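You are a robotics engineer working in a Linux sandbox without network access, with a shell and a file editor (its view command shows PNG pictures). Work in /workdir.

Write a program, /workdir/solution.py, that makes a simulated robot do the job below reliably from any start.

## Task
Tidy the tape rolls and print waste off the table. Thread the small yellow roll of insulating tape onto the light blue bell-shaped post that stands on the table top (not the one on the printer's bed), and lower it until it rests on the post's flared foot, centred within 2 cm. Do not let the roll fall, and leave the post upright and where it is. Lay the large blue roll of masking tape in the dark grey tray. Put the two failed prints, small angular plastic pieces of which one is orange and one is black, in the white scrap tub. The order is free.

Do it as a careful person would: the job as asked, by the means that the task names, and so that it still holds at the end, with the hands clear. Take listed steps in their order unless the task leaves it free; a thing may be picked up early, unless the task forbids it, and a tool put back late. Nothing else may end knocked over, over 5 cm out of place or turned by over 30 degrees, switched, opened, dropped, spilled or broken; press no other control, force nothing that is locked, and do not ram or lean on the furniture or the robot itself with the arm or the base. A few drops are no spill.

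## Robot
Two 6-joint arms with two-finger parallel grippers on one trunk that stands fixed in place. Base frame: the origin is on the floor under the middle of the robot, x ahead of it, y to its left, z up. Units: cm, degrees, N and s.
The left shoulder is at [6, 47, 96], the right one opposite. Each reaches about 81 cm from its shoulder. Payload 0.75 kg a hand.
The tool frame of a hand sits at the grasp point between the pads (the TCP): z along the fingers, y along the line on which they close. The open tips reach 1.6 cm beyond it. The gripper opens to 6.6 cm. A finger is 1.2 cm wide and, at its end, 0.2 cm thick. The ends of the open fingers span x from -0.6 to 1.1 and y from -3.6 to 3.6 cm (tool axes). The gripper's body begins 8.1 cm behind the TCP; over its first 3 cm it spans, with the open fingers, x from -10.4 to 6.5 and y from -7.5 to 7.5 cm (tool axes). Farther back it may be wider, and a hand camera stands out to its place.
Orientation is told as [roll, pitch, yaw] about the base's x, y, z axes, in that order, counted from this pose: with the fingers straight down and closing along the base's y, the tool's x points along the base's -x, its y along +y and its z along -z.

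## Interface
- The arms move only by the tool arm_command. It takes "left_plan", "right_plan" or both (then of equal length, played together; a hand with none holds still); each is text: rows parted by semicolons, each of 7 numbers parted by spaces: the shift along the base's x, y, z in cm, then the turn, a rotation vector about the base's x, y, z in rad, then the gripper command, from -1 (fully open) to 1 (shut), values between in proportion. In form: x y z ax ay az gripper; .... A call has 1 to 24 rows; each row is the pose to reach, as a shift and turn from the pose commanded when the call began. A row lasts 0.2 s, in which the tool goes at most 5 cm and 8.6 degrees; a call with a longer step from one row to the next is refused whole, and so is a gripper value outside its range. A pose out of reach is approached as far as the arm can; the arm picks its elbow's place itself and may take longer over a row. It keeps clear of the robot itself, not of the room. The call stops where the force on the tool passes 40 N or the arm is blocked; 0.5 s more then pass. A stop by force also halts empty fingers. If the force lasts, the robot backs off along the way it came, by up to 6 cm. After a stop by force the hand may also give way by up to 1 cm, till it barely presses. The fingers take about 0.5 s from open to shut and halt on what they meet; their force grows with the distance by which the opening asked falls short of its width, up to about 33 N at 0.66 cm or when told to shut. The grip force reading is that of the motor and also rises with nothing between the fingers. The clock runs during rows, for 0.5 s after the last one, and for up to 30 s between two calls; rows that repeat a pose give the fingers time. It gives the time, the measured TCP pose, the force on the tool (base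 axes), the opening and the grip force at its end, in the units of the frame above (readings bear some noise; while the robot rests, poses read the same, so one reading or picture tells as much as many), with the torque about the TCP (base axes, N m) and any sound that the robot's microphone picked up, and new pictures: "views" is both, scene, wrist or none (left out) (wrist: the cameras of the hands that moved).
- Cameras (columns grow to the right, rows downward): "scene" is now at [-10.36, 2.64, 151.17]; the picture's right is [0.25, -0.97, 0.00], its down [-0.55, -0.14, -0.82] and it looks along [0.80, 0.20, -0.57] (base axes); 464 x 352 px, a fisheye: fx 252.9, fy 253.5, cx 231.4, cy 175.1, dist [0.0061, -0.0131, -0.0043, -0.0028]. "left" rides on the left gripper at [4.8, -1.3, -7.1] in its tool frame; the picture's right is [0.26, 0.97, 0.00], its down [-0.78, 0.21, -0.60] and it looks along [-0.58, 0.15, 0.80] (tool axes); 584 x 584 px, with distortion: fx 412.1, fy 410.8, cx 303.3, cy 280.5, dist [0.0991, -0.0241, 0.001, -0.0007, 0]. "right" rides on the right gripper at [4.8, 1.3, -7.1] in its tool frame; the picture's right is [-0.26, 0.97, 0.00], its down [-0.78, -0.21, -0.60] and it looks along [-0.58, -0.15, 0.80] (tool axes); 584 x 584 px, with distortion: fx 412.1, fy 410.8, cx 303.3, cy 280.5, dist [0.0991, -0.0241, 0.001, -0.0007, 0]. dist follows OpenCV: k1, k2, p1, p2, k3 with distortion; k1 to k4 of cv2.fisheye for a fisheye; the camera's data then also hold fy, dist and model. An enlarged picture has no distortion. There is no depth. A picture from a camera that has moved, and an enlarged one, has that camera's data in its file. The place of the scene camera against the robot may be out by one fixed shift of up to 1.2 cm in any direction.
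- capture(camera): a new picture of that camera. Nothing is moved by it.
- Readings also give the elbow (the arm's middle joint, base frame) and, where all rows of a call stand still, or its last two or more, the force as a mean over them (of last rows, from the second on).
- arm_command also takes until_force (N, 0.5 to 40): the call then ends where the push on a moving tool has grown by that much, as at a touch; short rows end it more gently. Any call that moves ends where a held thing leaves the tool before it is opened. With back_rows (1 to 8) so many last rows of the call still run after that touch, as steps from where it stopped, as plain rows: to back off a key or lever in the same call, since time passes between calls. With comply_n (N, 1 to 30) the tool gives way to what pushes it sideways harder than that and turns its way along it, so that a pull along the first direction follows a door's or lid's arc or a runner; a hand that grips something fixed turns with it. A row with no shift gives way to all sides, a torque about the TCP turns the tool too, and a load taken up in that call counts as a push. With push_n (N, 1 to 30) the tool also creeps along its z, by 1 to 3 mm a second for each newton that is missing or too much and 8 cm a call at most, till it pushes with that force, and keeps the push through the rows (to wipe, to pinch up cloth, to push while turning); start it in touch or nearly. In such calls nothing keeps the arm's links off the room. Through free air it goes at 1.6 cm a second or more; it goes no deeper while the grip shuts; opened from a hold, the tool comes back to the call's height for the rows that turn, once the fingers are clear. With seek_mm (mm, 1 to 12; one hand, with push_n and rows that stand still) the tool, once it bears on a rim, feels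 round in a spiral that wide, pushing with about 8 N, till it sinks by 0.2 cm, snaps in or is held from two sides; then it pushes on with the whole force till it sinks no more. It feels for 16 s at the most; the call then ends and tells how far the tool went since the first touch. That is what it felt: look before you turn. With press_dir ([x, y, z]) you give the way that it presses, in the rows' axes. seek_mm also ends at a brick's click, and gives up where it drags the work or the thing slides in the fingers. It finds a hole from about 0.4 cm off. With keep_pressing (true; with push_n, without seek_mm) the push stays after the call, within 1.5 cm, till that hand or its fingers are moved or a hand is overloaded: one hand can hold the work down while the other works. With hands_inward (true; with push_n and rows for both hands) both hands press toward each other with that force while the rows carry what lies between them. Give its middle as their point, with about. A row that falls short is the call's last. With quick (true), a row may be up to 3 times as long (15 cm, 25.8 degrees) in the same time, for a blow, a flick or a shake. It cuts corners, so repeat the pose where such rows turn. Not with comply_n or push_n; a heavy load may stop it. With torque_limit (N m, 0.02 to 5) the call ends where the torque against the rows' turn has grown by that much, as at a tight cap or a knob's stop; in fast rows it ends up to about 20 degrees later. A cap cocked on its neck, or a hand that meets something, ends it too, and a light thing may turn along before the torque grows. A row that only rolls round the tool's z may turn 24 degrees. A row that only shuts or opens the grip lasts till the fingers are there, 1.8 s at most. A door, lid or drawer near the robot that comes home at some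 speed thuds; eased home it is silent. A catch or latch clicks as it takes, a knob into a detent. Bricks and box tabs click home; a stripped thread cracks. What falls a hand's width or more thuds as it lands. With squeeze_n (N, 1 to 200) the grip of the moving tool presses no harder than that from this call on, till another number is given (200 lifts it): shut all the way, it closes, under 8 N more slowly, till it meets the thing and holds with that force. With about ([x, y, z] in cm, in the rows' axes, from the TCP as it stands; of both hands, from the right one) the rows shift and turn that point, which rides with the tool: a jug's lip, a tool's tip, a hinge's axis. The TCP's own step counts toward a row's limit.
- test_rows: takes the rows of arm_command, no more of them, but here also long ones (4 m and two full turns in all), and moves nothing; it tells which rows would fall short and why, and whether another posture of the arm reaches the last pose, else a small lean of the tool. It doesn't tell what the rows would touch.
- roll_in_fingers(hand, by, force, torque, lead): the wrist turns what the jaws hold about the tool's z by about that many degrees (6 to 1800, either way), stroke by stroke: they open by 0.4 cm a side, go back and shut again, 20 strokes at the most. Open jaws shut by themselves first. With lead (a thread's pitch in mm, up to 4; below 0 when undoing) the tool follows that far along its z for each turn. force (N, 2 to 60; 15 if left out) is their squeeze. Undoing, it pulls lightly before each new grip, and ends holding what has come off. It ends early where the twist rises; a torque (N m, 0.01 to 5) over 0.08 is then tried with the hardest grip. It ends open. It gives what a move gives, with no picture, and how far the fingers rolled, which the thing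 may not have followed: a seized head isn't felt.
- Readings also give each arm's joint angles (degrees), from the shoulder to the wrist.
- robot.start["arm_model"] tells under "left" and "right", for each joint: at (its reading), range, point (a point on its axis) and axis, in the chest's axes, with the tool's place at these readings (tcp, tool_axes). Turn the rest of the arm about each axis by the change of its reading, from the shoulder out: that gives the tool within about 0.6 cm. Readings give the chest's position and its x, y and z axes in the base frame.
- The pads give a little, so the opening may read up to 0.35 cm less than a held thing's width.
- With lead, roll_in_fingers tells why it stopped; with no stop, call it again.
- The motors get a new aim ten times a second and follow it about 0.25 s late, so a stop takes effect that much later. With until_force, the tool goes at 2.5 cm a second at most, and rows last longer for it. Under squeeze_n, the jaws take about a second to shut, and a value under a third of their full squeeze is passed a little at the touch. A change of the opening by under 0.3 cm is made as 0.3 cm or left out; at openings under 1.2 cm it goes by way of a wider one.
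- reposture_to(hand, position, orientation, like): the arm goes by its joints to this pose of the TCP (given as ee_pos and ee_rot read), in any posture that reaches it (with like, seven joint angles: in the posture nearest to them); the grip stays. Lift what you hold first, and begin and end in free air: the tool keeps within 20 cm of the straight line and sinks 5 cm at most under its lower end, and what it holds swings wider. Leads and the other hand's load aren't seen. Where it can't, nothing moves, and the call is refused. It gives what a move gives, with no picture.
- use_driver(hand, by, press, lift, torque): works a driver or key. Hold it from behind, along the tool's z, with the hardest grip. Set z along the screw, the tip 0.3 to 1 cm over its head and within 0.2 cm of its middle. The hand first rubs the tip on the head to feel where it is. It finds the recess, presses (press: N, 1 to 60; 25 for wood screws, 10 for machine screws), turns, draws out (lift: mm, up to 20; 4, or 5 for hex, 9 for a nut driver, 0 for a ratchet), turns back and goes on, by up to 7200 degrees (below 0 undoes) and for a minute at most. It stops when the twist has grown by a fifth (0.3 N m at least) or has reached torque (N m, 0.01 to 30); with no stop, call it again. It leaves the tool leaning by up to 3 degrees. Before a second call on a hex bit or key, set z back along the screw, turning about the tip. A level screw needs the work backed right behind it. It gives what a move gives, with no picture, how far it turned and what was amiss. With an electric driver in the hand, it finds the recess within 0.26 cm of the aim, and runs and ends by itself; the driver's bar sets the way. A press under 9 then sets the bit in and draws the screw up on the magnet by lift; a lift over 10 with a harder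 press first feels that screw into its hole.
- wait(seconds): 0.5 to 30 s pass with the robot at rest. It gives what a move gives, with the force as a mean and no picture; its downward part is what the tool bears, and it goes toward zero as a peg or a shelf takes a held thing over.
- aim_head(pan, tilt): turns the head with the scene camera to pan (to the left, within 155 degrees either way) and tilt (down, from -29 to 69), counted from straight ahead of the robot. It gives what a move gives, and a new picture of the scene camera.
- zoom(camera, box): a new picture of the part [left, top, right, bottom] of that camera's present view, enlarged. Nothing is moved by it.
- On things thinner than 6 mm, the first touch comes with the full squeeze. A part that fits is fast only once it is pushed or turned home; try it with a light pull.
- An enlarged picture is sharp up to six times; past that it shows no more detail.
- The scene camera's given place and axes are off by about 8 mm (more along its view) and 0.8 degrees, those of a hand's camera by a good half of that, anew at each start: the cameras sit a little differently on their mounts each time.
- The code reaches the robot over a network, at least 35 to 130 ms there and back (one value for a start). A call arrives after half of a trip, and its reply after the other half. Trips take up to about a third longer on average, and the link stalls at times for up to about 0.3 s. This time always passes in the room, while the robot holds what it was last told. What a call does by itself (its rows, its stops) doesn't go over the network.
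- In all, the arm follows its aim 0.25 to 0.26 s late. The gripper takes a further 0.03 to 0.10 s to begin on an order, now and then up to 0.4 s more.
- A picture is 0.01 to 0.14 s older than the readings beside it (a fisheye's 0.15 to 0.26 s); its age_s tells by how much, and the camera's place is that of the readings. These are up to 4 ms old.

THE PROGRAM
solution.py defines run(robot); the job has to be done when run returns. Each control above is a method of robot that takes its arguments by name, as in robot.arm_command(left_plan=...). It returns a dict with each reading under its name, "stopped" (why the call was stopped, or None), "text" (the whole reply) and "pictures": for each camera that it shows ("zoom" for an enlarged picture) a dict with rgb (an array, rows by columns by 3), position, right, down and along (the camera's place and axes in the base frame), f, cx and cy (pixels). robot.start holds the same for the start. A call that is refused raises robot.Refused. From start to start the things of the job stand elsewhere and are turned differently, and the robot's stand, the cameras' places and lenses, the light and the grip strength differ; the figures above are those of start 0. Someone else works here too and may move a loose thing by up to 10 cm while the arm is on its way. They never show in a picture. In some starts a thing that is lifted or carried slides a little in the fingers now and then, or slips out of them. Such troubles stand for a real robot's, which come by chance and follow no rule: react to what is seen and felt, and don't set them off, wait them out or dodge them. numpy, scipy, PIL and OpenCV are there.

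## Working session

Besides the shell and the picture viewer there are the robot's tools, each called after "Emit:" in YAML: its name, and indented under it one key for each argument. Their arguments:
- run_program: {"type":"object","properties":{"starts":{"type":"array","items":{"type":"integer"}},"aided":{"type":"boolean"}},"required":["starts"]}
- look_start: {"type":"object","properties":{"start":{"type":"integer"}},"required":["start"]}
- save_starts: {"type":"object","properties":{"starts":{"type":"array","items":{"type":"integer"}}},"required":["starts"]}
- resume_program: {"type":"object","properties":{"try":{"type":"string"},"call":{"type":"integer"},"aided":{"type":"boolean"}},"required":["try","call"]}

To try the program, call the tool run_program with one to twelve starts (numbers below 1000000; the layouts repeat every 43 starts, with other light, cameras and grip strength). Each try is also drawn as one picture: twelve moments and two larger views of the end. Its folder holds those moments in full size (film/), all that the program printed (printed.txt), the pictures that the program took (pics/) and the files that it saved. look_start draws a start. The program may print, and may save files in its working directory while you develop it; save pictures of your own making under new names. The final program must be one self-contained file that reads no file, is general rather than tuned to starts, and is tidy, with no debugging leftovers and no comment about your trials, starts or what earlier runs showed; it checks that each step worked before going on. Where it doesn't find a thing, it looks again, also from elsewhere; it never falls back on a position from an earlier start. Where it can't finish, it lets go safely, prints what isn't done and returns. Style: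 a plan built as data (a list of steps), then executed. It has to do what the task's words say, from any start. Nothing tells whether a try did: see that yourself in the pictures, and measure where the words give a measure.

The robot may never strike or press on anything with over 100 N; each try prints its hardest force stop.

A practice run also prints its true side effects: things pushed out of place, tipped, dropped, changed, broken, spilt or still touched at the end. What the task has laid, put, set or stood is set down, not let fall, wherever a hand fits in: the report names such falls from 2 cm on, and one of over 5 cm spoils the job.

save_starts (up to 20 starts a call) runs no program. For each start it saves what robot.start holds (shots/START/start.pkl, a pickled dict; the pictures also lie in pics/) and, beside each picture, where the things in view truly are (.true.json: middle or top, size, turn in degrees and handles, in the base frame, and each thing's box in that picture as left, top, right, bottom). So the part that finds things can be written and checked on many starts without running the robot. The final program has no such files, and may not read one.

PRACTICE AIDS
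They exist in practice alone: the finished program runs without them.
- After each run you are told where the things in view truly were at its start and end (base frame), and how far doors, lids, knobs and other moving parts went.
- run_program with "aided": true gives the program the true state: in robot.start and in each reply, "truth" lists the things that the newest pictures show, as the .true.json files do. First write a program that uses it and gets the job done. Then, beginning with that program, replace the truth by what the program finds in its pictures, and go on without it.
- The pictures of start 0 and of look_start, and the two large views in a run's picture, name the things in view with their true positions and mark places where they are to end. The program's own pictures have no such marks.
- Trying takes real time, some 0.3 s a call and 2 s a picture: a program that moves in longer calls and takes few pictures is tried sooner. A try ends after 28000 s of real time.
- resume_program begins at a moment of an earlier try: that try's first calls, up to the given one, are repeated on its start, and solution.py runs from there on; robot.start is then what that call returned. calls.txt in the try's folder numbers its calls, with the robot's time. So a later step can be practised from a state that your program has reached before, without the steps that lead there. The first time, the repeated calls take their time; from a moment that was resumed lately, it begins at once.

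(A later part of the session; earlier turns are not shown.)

```bash
cd /workdir; ls; wc -l src/*.py; cat build.sh; cat ed.py
```

```text
__pycache__
a1.py
a2.py
a3.py
a4.py
a5.py
a6.py
a7.py
b1.py
b2.py
b3.py
b4.py
b5.py
build.sh
c1.py
c2.py
dev.py
dev_solution.py
dv.py
ed.py
err.pkl
kin.py
kin0.py
layouts.pkl
lk.py
mont.py
off.py
pics
rec.py
runs
shots
showlog.py
sol.py
solution.py
spy.py
src
start0
t1.py
t2.py
t3.py
t4.py
t5.py
t6.py
t6b.py
t6c.py
t7.py
t8.py
t9.py
tab.py
tab.txt
v
vis0.py
   90 src/10_head.py
  121 src/20_arm.py
  103 src/30_shapes.py
  110 src/40_view.py
  131 src/45_fit.py
   71 src/50_estimator.py
  171 src/60_world.py
   65 src/70_room.py
  214 src/80_planner.py
  136 src/90_hand.py
   73 src/95_job.py
 1285 total
#!/bin/sh
cd /workdir; cat src/*.py > sol.py
import glob
def rep(old,new,count=1):
    hits=[f for f in sorted(glob.glob('/workdir/src/*.py')) if old in open(f).read()]
    assert len(hits)==1,(hits,old)
    s=open(hits[0]).read(); assert count==0 or s.count(old)==count,(s.count(old),old)
    open(hits[0],'w').write(s.replace(old,new))
def span(a,b,new):
    hits=[f for f in sorted(glob.glob('/workdir/src/*.py')) if a in open(f).read()]
    assert len(hits)==1,(hits,a)
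    s=open(hits[0]).read(); i=s.index(a); j=s.index(b,i+1) if b else len(s)
    open(hits[0],'w').write(s[:i]+new+s[j:])
```

```bash
cd /workdir; cat src/10_head.py src/20_arm.py
```

```text
"""Tidy two rolls of tape and two failed prints off the table.

The arms' readings and the cameras' mounts are off by centimetres and degrees, so the program calibrates
them as it works: it fits the known shapes to their outlines in each picture and solves all these sightings
together for the joints' offsets, the mounts and the poses of the things. Grasps, views and seats are
chosen by a search over reach and clearance.

Units are cm and degrees. A pose is a 4 x 4 matrix; most helpers take stacks of them.
"""
from collections import namedtuple
from contextlib import suppress

import cv2
import numpy as np
from scipy import ndimage
from scipy.optimize import differential_evolution
from scipy.spatial.transform import Rotation


class Trouble(Exception):
    """A step did not go as planned."""


# ------------------------------------------------------------------------------------------------ poses

def shift(x=0.0, y=0.0, z=0.0):
    offset = np.stack(np.broadcast_arrays(x, y, z), -1)
    pose = np.tile(np.eye(4), offset.shape[:-1] + (1, 1))
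    pose[..., :3, 3] = offset
    return pose


def turn(axis, degrees):
    i, j = {'x': (1, 2), 'y': (2, 0), 'z': (0, 1)}[axis]
    angle = np.radians(degrees)
    pose = np.tile(np.eye(4), np.shape(angle) + (1, 1))
    pose[..., i, i] = pose[..., j, j] = np.cos(angle)
    pose[..., j, i] = np.sin(angle)
    pose[..., i, j] = -np.sin(angle)
    return pose


def pointing(heading, tilt):
    """The tool with its fingers `tilt` off the vertical toward `heading`, closing along a level line."""
    return turn('z', heading) @ turn('y', 180 - tilt)


def inverse(pose):
    return np.linalg.inv(pose)


def place_of(pose):
    return pose[..., :3, 3]


def transform(pose, points):
    return points @ np.swapaxes(pose[..., :3, :3], -1, -2) + pose[..., None, :3, 3]


def nudge(pose, change):
    """The pose shifted by change[:3] and turned about its own origin by the rotation vector change[3:]."""
    change = np.asarray(change, float)
    spin = Rotation.from_rotvec(np.radians(change[..., 3:]).reshape(-1, 3)).as_matrix()
    axes = spin.reshape(change.shape[:-1] + (3, 3)) @ pose[..., :3, :3]
    nudged = shift(*np.moveaxis(place_of(pose) + change[..., :3], -1, 0))
    nudged[..., :3, :3] = axes
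    return nudged


def gap(pose, start):
    """The change that nudges `start` to `pose`."""
    spin = pose[..., :3, :3] @ np.swapaxes(start[..., :3, :3], -1, -2)
    vector = Rotation.from_matrix(spin.reshape(-1, 3, 3)).as_rotvec(degrees=True)
    return np.concatenate([place_of(pose) - place_of(start), vector.reshape(spin.shape[:-1])], -1)


def length(vectors):
    return np.linalg.norm(vectors, axis=-1)


def between(start, end, stride, twist):
    """Poses from just after `start` to `end`, at most `stride` cm and `twist` degrees apart."""
    change = gap(end, start)
    count = int(np.ceil(max(length(change[:3]) / stride, length(change[3:]) / twist, 1)))
    return nudge(start, np.arange(1, count + 1)[:, None] / count * change)


def heading_of(vector):
    return np.degrees(np.arctan2(vector[..., 1], vector[..., 0]))


# ------------------------------------------------------------------------------------------------- arms

SIDES = {'left': 1, 'right': -1}
UPPER_ARM, FOREARM, HAND = 30.585, 30.0, 19.97
JOINT_LOW = np.array([-170, -88, 14, -120, 8, -170])
JOINT_HIGH = np.array([170, 80, 150, 120, 123, 170])
JOINT_PACE = np.array([3, 3, 4, 6, 5, 6])
OPEN, RELEASE = 6.6, 1.0


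def arm_frames(shoulder, joints):
    """The poses of the elbow, the wrist and the tool."""
    swing, lift, bend, twist, pitch, roll = np.moveaxis(joints, -1, 0)
    elbow = shift(*np.moveaxis(shoulder, -1, 0)) @ turn('z', swing) @ turn('y', lift) @ shift(z=UPPER_ARM)
    wrist = elbow @ turn('y', bend) @ shift(z=FOREARM)
    return elbow, wrist, wrist @ turn('z', twist) @ turn('y', pitch) @ turn('z', roll) @ shift(z=HAND)


def solve_joints(shoulder, tool):
    """The joint angles for a tool pose, elbow up. Out of reach the elbow's angle is below zero."""
    wrist = place_of(tool) - HAND * tool[..., :3, 2] - shoulder
    cosine = (length(wrist) ** 2 - UPPER_ARM ** 2 - FOREARM ** 2) / (2 * UPPER_ARM * FOREARM)
    bend = np.arccos(np.clip(cosine, -1, 1))
    lift = (np.arctan2(length(wrist[..., :2]), wrist[..., 2])
            - np.arctan2(FOREARM * np.sin(bend), UPPER_ARM + FOREARM * np.cos(bend)))
    swing, lift, bend = heading_of(wrist), np.degrees(lift), np.degrees(bend)
    hand = turn('y', -lift - bend) @ turn('z', -swing) @ tool
    return np.stack([swing, lift, bend - 100 * np.maximum(cosine - 1, 0), heading_of(hand[..., :3, 2]),
                     np.degrees(np.arccos(np.clip(hand[..., 2, 2], -1, 1))),
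                     heading_of(hand[..., 2, :2] * [-1, 1])], -1)


class Friction:
    """Learns by how much each joint's command has to lead the angle at which the joint is to rest.

    The lead is a constant, a dead band on the side of the last motion, and a sag that grows with the lever.
    """

    def __init__(self):
        band, sag = np.array([0.18, 1.0, 0.4, 0.13, 0.22, 0.2]), np.array([0, -1.5, -0.3, 0, 0, 0])
        self.terms = np.c_[np.zeros(6), band, sag]
        self.doubt = np.array([np.diag([0.2, 0.3 * b, 0.05 - 0.3 * s]) ** 2 for b, s in zip(band, sag)])
        self.drift = (0.1 * band) ** 2

    @staticmethod
    def causes(joints, sense):
        lever = (np.sin(np.radians(joints[1])) + np.sin(np.radians(joints[1] + joints[2]))) / 1.7
        return np.c_[np.ones(6), sense, np.full(6, lever)]

    def lead(self, joints, sense):
        return (self.terms * self.causes(joints, sense)).sum(1)

    def learn(self, joints, sense, lead, driven):
        for j, cause in enumerate(self.causes(joints, sense)):
            if driven[j]:
                self.doubt[j, 0, 0] += self.drift[j]
                gain = self.doubt[j] @ cause / (cause @ self.doubt[j] @ cause + 0.5 * self.drift[j])
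                self.terms[j] += gain * (lead[j] - cause @ self.terms[j])
                self.doubt[j] -= np.outer(gain, cause @ self.doubt[j])


class Arm:
    """Drives one arm to joint angles as they are read."""

    def __init__(self, robot, side):
        self.robot, self.side = robot, side
        self.shoulder = np.array([6.0, 47.0 * SIDES[side], 96.0])
        self.home = solve_joints(self.shoulder, shift(25, self.shoulder[1], 118) @ pointing(0, 0))
        self.friction = Friction()
        self.sense = np.zeros(6)
        self.opening = OPEN
        self.read(robot.start)
        self.aim = None

    def read(self, reply):
        roll, pitch, yaw = reply[f'{self.side}_ee_rot']
        self.reading = (shift(*reply[f'{self.side}_ee_pos']) @ turn('z', yaw) @ turn('y', pitch)
                        @ turn('x', roll) @ pointing(0, 0))
        self.joints = solve_joints(self.shoulder, self.reading)
        self.width = reply[f'{self.side}_grip_width']

    def tool(self, joints):
        return arm_frames(self.shoulder, joints)[2]

    def reset(self, joints):
        """Goes to `joints` by an absolute command. Rows count from the last command, which is then known."""
        self.aim = self.tool(joints)
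        orientation = Rotation.from_matrix((self.aim @ pointing(0, 0))[:3, :3]).as_euler('xyz', degrees=True)
        self.read(self.robot.reposture_to(hand=self.side, position=place_of(self.aim).tolist(),
                                          orientation=orientation.tolist()))

    def follow(self, path, rest=3, **options):
        """Runs through the joint angles of `path`, then rests for some rows."""
        rows, resting, driven = [self.aim], self.joints, np.zeros(6, bool)
        for joints in path:
            moving = np.abs(joints - resting) > 0.04
            self.sense = np.where(moving, np.sign(joints - resting), self.sense)
            resting, driven = np.where(moving, joints, resting), driven | moving
            command = joints + self.friction.lead(joints, self.sense)
            rows.extend(between(rows[-1], self.tool(command), 4.5, 8))
        self.play(rows[1:] + rows[-1:] * rest, **options)
        self.friction.learn(self.joints, self.sense, command - self.joints, driven)

    def grip(self, opening, **options):
        self.opening = min(opening, OPEN)
        self.play([self.aim] * 5, **options)

    def play(self, poses, **options):
        for first in range(0, len(poses), 24):
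            chunk = np.array(poses[first:first + 24])
            rows = gap(chunk, self.aim)
            rows = np.c_[rows[:, :3], np.radians(rows[:, 3:]), np.full(len(rows), 1 - 2 * self.opening / OPEN)]
            plan = ';'.join(' '.join(f'{value:.5f}' for value in row) for row in rows)
            reply = self.robot.arm_command(**{f'{self.side}_plan': plan}, views='none', **options)
            self.read(reply)
            self.aim = chunk[-1]
            if reply['stopped']:
                self.aim = self.reading
                raise Trouble(f"the {self.side} arm was stopped: {reply['stopped']}")
```

```bash
cd /workdir; cat src/30_shapes.py src/40_view.py src/45_fit.py
```

```text
# ----------------------------------------------------------------------------------------------- shapes
# A loft is a stack of rounded rectangles, each (z, middle x, middle y, half x, half y, radius added).

def revolved(*profile):
    return np.array([(z, 0, 0, 0, 0, radius) for z, radius in profile], float)


def wedge(*levels):
    return np.array([(z, (x0 + x1) / 2, (y0 + y1) / 2, abs(x1 - x0) / 2, abs(y1 - y0) / 2, 0)
                     for z, (x0, x1), (y0, y1) in levels])


def block(xs, ys, zs):
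    return wedge((zs[0], xs, ys), (zs[1], xs, ys))


def section(level):
    """The corners of one level of a loft, in turn."""
    z, x, y, half_x, half_y, radius = level
    count = 4 if radius == 0 else 16 if half_x else 64
    angle = (np.arange(count) + 0.5) * 2 * np.pi / count
    cos, sin = np.cos(angle), np.sin(angle)
    return np.c_[x + half_x * np.sign(cos) + radius * cos, y + half_y * np.sign(sin) + radius * sin,
                 np.full(count, z)]


def along_loop(corners, spacing, measure=None):
    """Points spread evenly round a closed loop, and the side that each lies on."""
    measure = corners if measure is None else measure
    run = np.r_[0, np.cumsum(length(np.roll(measure, -1, 0) - measure))]
    count = max(int(np.ceil(run[-1] / spacing)), 4)
    index = np.interp((np.arange(count) + 0.5) / count * run[-1], run, np.arange(len(run)))
    side = np.minimum(index.astype(int), len(corners) - 1)
    return corners[side] + (index - side)[:, None] * (np.roll(corners, -1, 0) - corners)[side], side


def loft_distance(loft, points):
    z = points[..., 2]
    x, y, half_x, half_y, radius = (np.interp(z, loft[:, 0], column) for column in loft.T[1:])
    dx, dy = np.abs(points[..., 0] - x) - half_x, np.abs(points[..., 1] - y) - half_y
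    across = np.hypot(np.maximum(dx, 0), np.maximum(dy, 0)) + np.minimum(np.maximum(dx, dy), 0) - radius
    beyond = np.maximum(loft[0, 0] - z, z - loft[-1, 0])
    return np.hypot(np.maximum(across, 0), np.maximum(beyond, 0)) + np.minimum(np.maximum(across, beyond), 0)


class Shape:
    """A union of lofts, less a cavity.

    The top face's colour ends inside at the radius `mouth`. Below the height `cut` the outline is not used.
    """

    def __init__(self, *lofts, cavity=None, mouth=None, cut=-np.inf):
        self.lofts, self.cavity, self.cut = lofts, cavity, cut
        self.mouth = None if mouth is None else section((lofts[0][-1, 0], 0, 0, 0, 0, mouth))
        self.pieces = [np.r_[section(low), section(high)] for loft in lofts for low, high in zip(loft, loft[1:])]
        self.corners = np.concatenate(self.pieces)
        self.low, self.high = self.corners.min(0), self.corners.max(0)
        self.middle, self.size = (self.low + self.high) / 2, length(self.high - self.low)

    def distance(self, points):
        distance = np.min([loft_distance(loft, points) for loft in self.lofts], 0)
        return distance if self.cavity is None else np.maximum(distance, -loft_distance(self.cavity, points))

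    def skin(self, spacing, rise):
        """Points on the outer surface, on levels at most `rise` apart; the corners are among them."""
        points = []
        for loft in self.lofts:
            for z in np.linspace(loft[0, 0], loft[-1, 0], int(np.ptp(loft[:, 0]) / rise) + 2):
                corners = section([np.interp(z, loft[:, 0], column) for column in loft.T])
                points += [corners] if len(corners) == 4 else []
                if np.ptp(corners, axis=0).max() > spacing:
                    points.append(along_loop(corners, spacing)[0])
        return np.concatenate(points)


def finger_shape(opening, tips_only=False):
    """Both fingers in the tool's axes."""
    levels = [(-7.8, (-2.8, 3.1), (0.3, 3.0)), (-5.0, (-2.7, 3.0), (0.3, 2.6)),
              (-1.0, (-1.06, 1.41), (0.22, 1.12)), (1.6, (-0.25, 0.76), (0.0, 0.16))][2 * tips_only:]
    return Shape(*(wedge(*((z, xs, sign * (opening / 2 + np.array(ys))) for z, xs, ys in levels))
                   for sign in (1, -1)), cut=-0.99)


def palm_shape(side):
    """The rail of the fingers, the hand's camera and the block opposite, in the tool's axes."""
    camera_y = -1.3 * SIDES[side]
    return Shape(block((-2.6, 3.0), (-7.6, 7.6), (-11, -7.8)),
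                 block((4.1, 6.5), (camera_y - 1.2, camera_y + 1.2), (-9.5, -6.6)),
                 block((-11.9, -2.6), (-2.8, 2.8), (-14, -10)))


POST = Shape(revolved((0, 3.15), (1.12, 3.15), (5.28, 1.56), (13.46, 1.56), (13.8, 1.21)))
SMALL_ROLL = Shape(revolved((0, 3.1), (1.9, 3.1)), cavity=revolved((-9, 1.7), (9, 1.7)), mouth=2.0)
LARGE_ROLL = Shape(revolved((0, 5.6), (2.5, 5.6)), cavity=revolved((-9, 3.8), (9, 3.8)), mouth=4.12)
PRINT = Shape(block((-2.2, 2.2), (-1.5, 1.5), (0, 0.5)), block((-2.2, -1.7), (-1.5, 1.5), (0, 1.13)),
              block((-2.0, -1.5), (-1.3, 1.7), (1.13, 1.8)), block((-1.8, -1.3), (-1.1, 1.9), (1.8, 2.5)))
TRAY = Shape(np.array([(z, 0, 0, 8.7, 5.2, 1.3) for z in (0, 2.8)]),
             cavity=np.array([(z, 0, 0, 8.7, 5.2, 0.9) for z in (0.3, 2.8, 20)]))
WRIST = Shape(revolved((-23, 3.3), (-11, 3.3)))
LIMB = Shape(revolved((-33, 4.5), (0, 3.3)))
TUB = Shape(revolved((0, 3.9), (7, 4.6)), cavity=revolved((0.4, 3.7), (7, 4.35), (20, 4.35)))


# --------------------------------------------------------------------------------------------- pictures

TABLE_HEIGHT = 90.0
WORK_AREA = ((22.0, 74.0), (-56.0, 60.0))
HUES = {'orange': (22, 11), 'yellow': (52, 11), 'light blue': (198, 12), 'blue': (225, 14)}


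def ramp(value, zero, one):
    return np.clip((value - zero) / (one - zero), 0, 1)


def grid(xs, ys, step):
    return np.stack(np.meshgrid(np.arange(*xs, step), np.arange(*ys, step), indexing='ij'), -1)


def camera_pose(picture):
    pose = shift(*picture['position'])
    pose[:3, :3] = Rotation.from_matrix(np.c_[picture['right'], picture['down'], picture['along']]).as_matrix()
    return pose


class View:
    """A picture without distortion, its colours taken relative to the table top's."""

    def __init__(self, rgb, filled, focal, centre, camera):
        self.filled, self.focal, self.centre = filled, focal, np.asarray(centre, float)
        smooth = cv2.GaussianBlur(rgb.astype(np.float32), (0, 0), 0.8)
        spots = grid(*WORK_AREA, 1.0).reshape(-1, 2)
        pixels = self.project(transform(inverse(camera), np.c_[spots, np.full(len(spots), TABLE_HEIGHT)]))
        colours = self.sample(smooth, pixels)[self.sample(filled, pixels) > 0]
        pale = colours[(colours.min(1) > 0.65 * colours.max(1)) & (colours.max(1) > 70)]
        if len(pale) < 20:
            pale = smooth[smooth.min(2) >= np.percentile(smooth.min(2), 80)]
        white = np.median(pale[pale.sum(1) >= np.percentile(pale.sum(1), 30)], 0)
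        self.colours = (smooth / white).astype(np.float32)
        self.hsv = cv2.cvtColor(self.colours, cv2.COLOR_RGB2HSV)
        self.maps = {}

    @classmethod
    def of(cls, pictures):
        """One view from one picture, or from several enlarged parts of the same picture."""
        focal = np.mean([picture['f'] for picture in pictures])
        spans = [[(np.array(corner) - (picture['cx'], picture['cy'])) * focal / picture['f']
                  for corner in ((0, 0), picture['rgb'].shape[1::-1])] for picture in pictures]
        low, high = np.min(spans, (0, 1)).round(), np.max(spans, (0, 1)).round()
        size = tuple(int(extent) for extent in high - low)
        rgb, filled = np.zeros(size[::-1] + (3,), np.uint8), np.zeros(size[::-1], np.uint8)
        for picture in sorted(pictures, key=lambda part: part['f']):
            lens = np.array([[picture['f'], 0, picture['cx']], [0, picture.get('fy', picture['f']), picture['cy']],
                             [0, 0, 1]])
            ideal = np.array([[focal, 0, -low[0]], [0, focal, -low[1]], [0, 0, 1]])
            columns, rows = cv2.initUndistortRectifyMap(lens, picture.get('dist'), None, ideal, size, cv2.CV_32FC1)
            height, width = picture['rgb'].shape[:2]
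            inside = (columns >= 1) & (columns <= width - 2) & (rows >= 1) & (rows <= height - 2)
            rgb[inside] = cv2.remap(picture['rgb'], columns, rows, cv2.INTER_LINEAR)[inside]
            filled[inside] = 1
        return cls(rgb, filled, focal, -low, camera_pose(pictures[0]))

    def project(self, points):
        return self.focal * points[..., :2] / np.maximum(points[..., 2:], 0.3) + self.centre

    @staticmethod
    def sample(image, pixels):
        """The image's values at these (column, row) places, and zero outside it."""
        flat = pixels.reshape(-1, 2).astype(np.float32)
        padded = np.r_[flat, np.zeros((-len(flat) % 1024 or 1024, 2), np.float32)].reshape(-1, 1024, 2)
        values = cv2.remap(image, np.clip(padded, -9, 30000), None, cv2.INTER_LINEAR)
        return values.reshape((-1,) + image.shape[2:])[:len(flat)].reshape(pixels.shape[:-1] + image.shape[2:])

    def silhouette(self, shape, pose, margin, hollow=False):
        """The pixels that the shape hides, widened by `margin` cm; if hollow, less its opening."""
        mask = np.zeros(self.filled.shape, np.uint8)
        for colour, pieces in ((1, shape.pieces), (0, [section(shape.cavity[1])] if hollow else [])):
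            for points in (transform(pose, piece) for piece in pieces):
                if points[:, 2].max() > 0.3:
                    hull = cv2.convexHull(np.int32(self.project(points)))
                    cv2.fillConvexPoly(mask, hull, colour)
                    cv2.polylines(mask, [hull], True, 1, int(2 * margin * self.focal / max(points[:, 2].max(), 5)) + 1)
        return mask > 0

    def likeness(self, look):
        """How much each pixel looks like a thing of this colour, from 0 to 1."""
        if look not in self.maps:
            hue, saturation, value = cv2.split(self.hsv)
            coloured = ramp(saturation, 0.15, 0.4) * ramp(value * saturation, 0.06, 0.16)
            bluish = cv2.GaussianBlur((self.colours[..., 2] - self.colours[..., 0]) / (value + 0.1), (0, 0), 0.8)
            if look in HUES:
                middle, spread = HUES[look]
                self.maps[look] = coloured * ramp(np.abs(hue - middle), spread + 3, spread - 3)
            elif look == 'black':
                self.maps[look] = (1 - coloured) * ramp(value - 1.5 * bluish, 0.8, 0.45)
            elif look == 'matt black':
                self.maps[look] = (1 - coloured) * ramp(value, 0.65, 0.45) * ramp(bluish, 0.1, 0.04)
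            elif look == 'blue-grey':
                self.maps[look] = ramp(saturation, 0.45, 0.3) * ramp(value, 0.95, 0.8) * ramp(bluish, 0.03, 0.11)
            else:
                ridge = cv2.morphologyEx(value, cv2.MORPH_TOPHAT, np.ones((11, 11), np.uint8))
                self.maps[look] = (1 - coloured) * ramp(value, 0.6, 0.8) * ramp(ridge, 0.04, 0.14)
        return self.maps[look]

    def blurred(self, look, pixels):
        """The likeness as seen at a coarser grain; a thin rim is first widened to it."""
        key = look, max(int(round(pixels)), 1)
        if key not in self.maps:
            width = key[1] | 1 if look == 'pale rim' else 1
            widened = cv2.dilate(self.likeness(look), np.ones((width, width), np.uint8))
            self.maps[key] = cv2.GaussianBlur(widened, (0, 0), key[1] / 3)
        return self.maps[key]


# --------------------------------------------------------------------------- fitting shapes to outlines

Pattern = namedtuple('Pattern', 'shape look slack nearest', defaults=[0])
Fit = namedtuple('Fit', 'pose weights offsets support surprise')
GRAIN = 0.5


def edge_stencil(look):
    """Steps outward from an outline, and the weights of the likeness there: a ridge or a fall."""
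    return (np.array([-2, 0, 2]), np.array([-0.5, 1, -0.5])) if look == 'pale rim' else (np.array([-1, 1]), np.array([1, -1]))


def outline(view, shape, pose, count):
    """About `count` points of the shape's outline, in the camera's axes, and their outward normals."""
    loops = [transform(pose, piece) for piece in shape.pieces]
    hulls = [cv2.convexHull(np.float32(view.project(loop)), returnPoints=False)[:, 0] for loop in loops]
    loops = [loop[hull] for loop, hull in zip(loops, hulls)]
    if shape.mouth is not None:
        mouth = transform(pose, shape.mouth)
        loops.append(mouth[cv2.convexHull(np.float32(view.project(mouth)), clockwise=True, returnPoints=False)[:, 0]])
    flats = [view.project(loop) for loop in loops]
    spacing = 2.7 * length(np.ptp(np.concatenate(flats), axis=0)) / count
    sides = [np.roll(flat, -1, 0) - flat for flat in flats]
    outward = [side[:, ::-1] * (1, -1) / (length(side)[:, None] + 1e-9) for side in sides]
    points, normals = [], []
    for index, (loop, flat) in enumerate(zip(loops, flats)):
        spread, side = along_loop(loop, spacing, flat)
        beside = view.project(spread) + 0.7 * outward[index][side]
        free = (spread[:, 2] > 1) & ((spread - place_of(pose)) @ pose[:3, 2] > shape.cut)
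        for other in range(len(hulls) if index < len(hulls) else 0):
            if other != index:
                free &= (beside @ outward[other].T - (flats[other] * outward[other]).sum(1)).max(1) > 0
        points.append(spread[free])
        normals.append(outward[index][side][free])
    return np.concatenate(points), np.concatenate(normals)


def pixel_rates(view, pose, points):
    """How the points move in the picture as the pose is nudged: points by 2 by 6."""
    x, y, z = points.T
    zero = np.zeros(len(points))
    by_place = view.focal * np.moveaxis(np.array([[1 / z, zero, -x / z ** 2], [zero, 1 / z, -y / z ** 2]]), -1, 0)
    return np.concatenate([by_place, np.radians(np.cross((points - place_of(pose))[:, None], by_place))], -1)


def slide(view, clear, pattern, pose, covariance):
    """Slides the outline over the picture as far as the covariance allows; gives the best score and pose."""
    points, normals = outline(view, pattern.shape, pose, 50)
    if len(points) < 10:
        return 0.0, pose
    middle = transform(pose, pattern.shape.middle[None])
    grain = GRAIN * view.focal / max(points[:, 2].mean(), 5)
    rates = pixel_rates(view, pose, middle)[0]
    doubt = rates @ covariance @ rates.T + np.eye(2) * (grain / 3) ** 2
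    steps = np.minimum(3.5 * np.sqrt(np.diag(doubt)) // grain, 25)
    moves = grain * grid((-steps[0], steps[0] + 1), (-steps[1], steps[1] + 1), 1).reshape(-1, 2)
    surprise = (moves @ np.linalg.inv(doubt) * moves).sum(1)
    moves, surprise = moves[surprise < 14], surprise[surprise < 14]
    taps, weights = edge_stencil(pattern.look)
    probes = view.project(points) + grain * normals * taps[:, None, None] + moves[:, None, None]
    contrast = weights @ view.sample(view.blurred(pattern.look, grain), probes)
    usable = view.sample(clear, probes).min(1)
    scores = (contrast * usable).sum(1) / np.maximum(usable.sum(1), 0.6 * len(points))
    best = np.argmax(scores - 0.005 * surprise)
    goal = view.project(middle)[0] + moves[best]
    for _ in range(2):
        middle = transform(pose, pattern.shape.middle[None])
        rates = pixel_rates(view, pose, middle)[0]
        gain = covariance @ rates.T @ np.linalg.inv(rates @ covariance @ rates.T + np.eye(2))
        pose = nudge(pose, gain @ (goal - view.project(middle)[0]))
    return scores[best], pose


def align(view, clear, pattern, pose, covariance):
    """The pose near this one at which the outline best meets the picture, nearer and farther ones tried too."""
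    ray = np.r_[transform(pose, pattern.shape.middle[None])[0], 0, 0, 0]
    farther = covariance @ ray / np.sqrt(ray @ covariance @ ray)
    depths = np.array([0, -1, 1, -2, 2, -3, 3])
    scores, poses = zip(*(slide(view, clear, pattern, nudge(pose, depth * farther), covariance) for depth in depths))
    return poses[np.argmax(scores - 0.01 * depths ** 2)]


def find_edges(view, clear, look, pixels, normals, reach):
    """For each outline point: how far out its edge lies, how clear that is, and whether it can be seen."""
    along = np.arange(-np.ceil(reach) - 5, np.ceil(reach) + 5.5)
    probes = pixels[:, None] + normals[:, None] * along[:, None]
    taps, weights = edge_stencil(look)
    stencil = np.bincount(4 + 2 * taps, weights, 9)
    contrast = ndimage.correlate1d(view.sample(view.likeness(look), probes), stencil, axis=1)
    usable = ndimage.minimum_filter1d(view.sample(clear, probes), 5, axis=1)
    best = np.argmax(contrast * usable * np.maximum(1 - 0.5 * (along / reach) ** 2, 0) * (np.abs(along) <= reach), 1)
    colours = view.sample(view.colours, probes)
    sharpness = (np.maximum(ndimage.correlate1d(colours.sum(2), stencil, axis=1), 0) if look == 'pale rim'
                 else length(np.gradient(colours, axis=1)))
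    weights = sharpness ** 3 * (np.abs(along - along[best, None]) <= 2) + 1e-12
    every = np.arange(len(pixels))
    return (weights @ along / weights.sum(1), (contrast * usable)[every, best], usable[:, len(along) // 2] > 0)


def fit_outline(view, clear, pattern, pose, expected, covariance):
    """Fits the pose to the edges near its outline, or gives None where too little of it is in view.

    The result holds what the picture alone tells: weights @ gap(true pose, pose) should equal offsets.
    """
    prior = np.linalg.inv(np.linalg.cholesky(covariance))
    swell = 0.0
    for narrowing in (1.4, 1.0, 0.7, 0.4, 0.25, 0.15, 0.15):
        points, normals = outline(view, pattern.shape, pose, 160)
        if len(points) < 20:
            return None
        scale = view.focal / np.median(points[:, 2])
        noise = np.hypot(0.5, pattern.slack * scale)
        reach = max(narrowing * GRAIN * scale, 3 * noise + 1)
        misses, contrast, usable = find_edges(view, clear, pattern.look, view.project(points), normals, reach)
        if usable.mean() < 0.15:
            return None
        agreement = usable * ramp(contrast, 0.1, 0.35) / (1 + ((misses - swell) / (0.5 * reach)) ** 2) ** 2
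        rates = np.einsum('ni,nij->nj', normals, pixel_rates(view, pose, points))
        # The first column lets the whole outline swell a little, as blur and the shape's errors make it.
        rows = np.c_[np.ones(len(points)), rates, misses] * np.sqrt(agreement * 40 / len(points))[:, None] / noise
        rows = np.linalg.qr(np.r_[rows, np.eye(1, 8) / (0.7 * noise)], mode='r')[:7]
        strayed = gap(pose, expected)
        system = np.r_[rows, np.c_[np.zeros(6), prior, -prior @ strayed]]
        solution = np.linalg.lstsq(system[:, :7], system[:, 7], rcond=None)[0]
        swell, step, pose = solution[0], solution[1:], nudge(pose, solution[1:])
    hits = usable & (contrast > 0.2) & (np.abs(misses - swell - rates @ step) < 2 * noise + 0.3)
    weights = rows[1:, 1:7]
    return Fit(pose, weights, rows[1:, 7] - weights @ step, hits.sum() / max(usable.sum(), 0.25 * len(points)),
               np.sum((system[:, :7] @ solution - system[:, 7]) ** 2))
```

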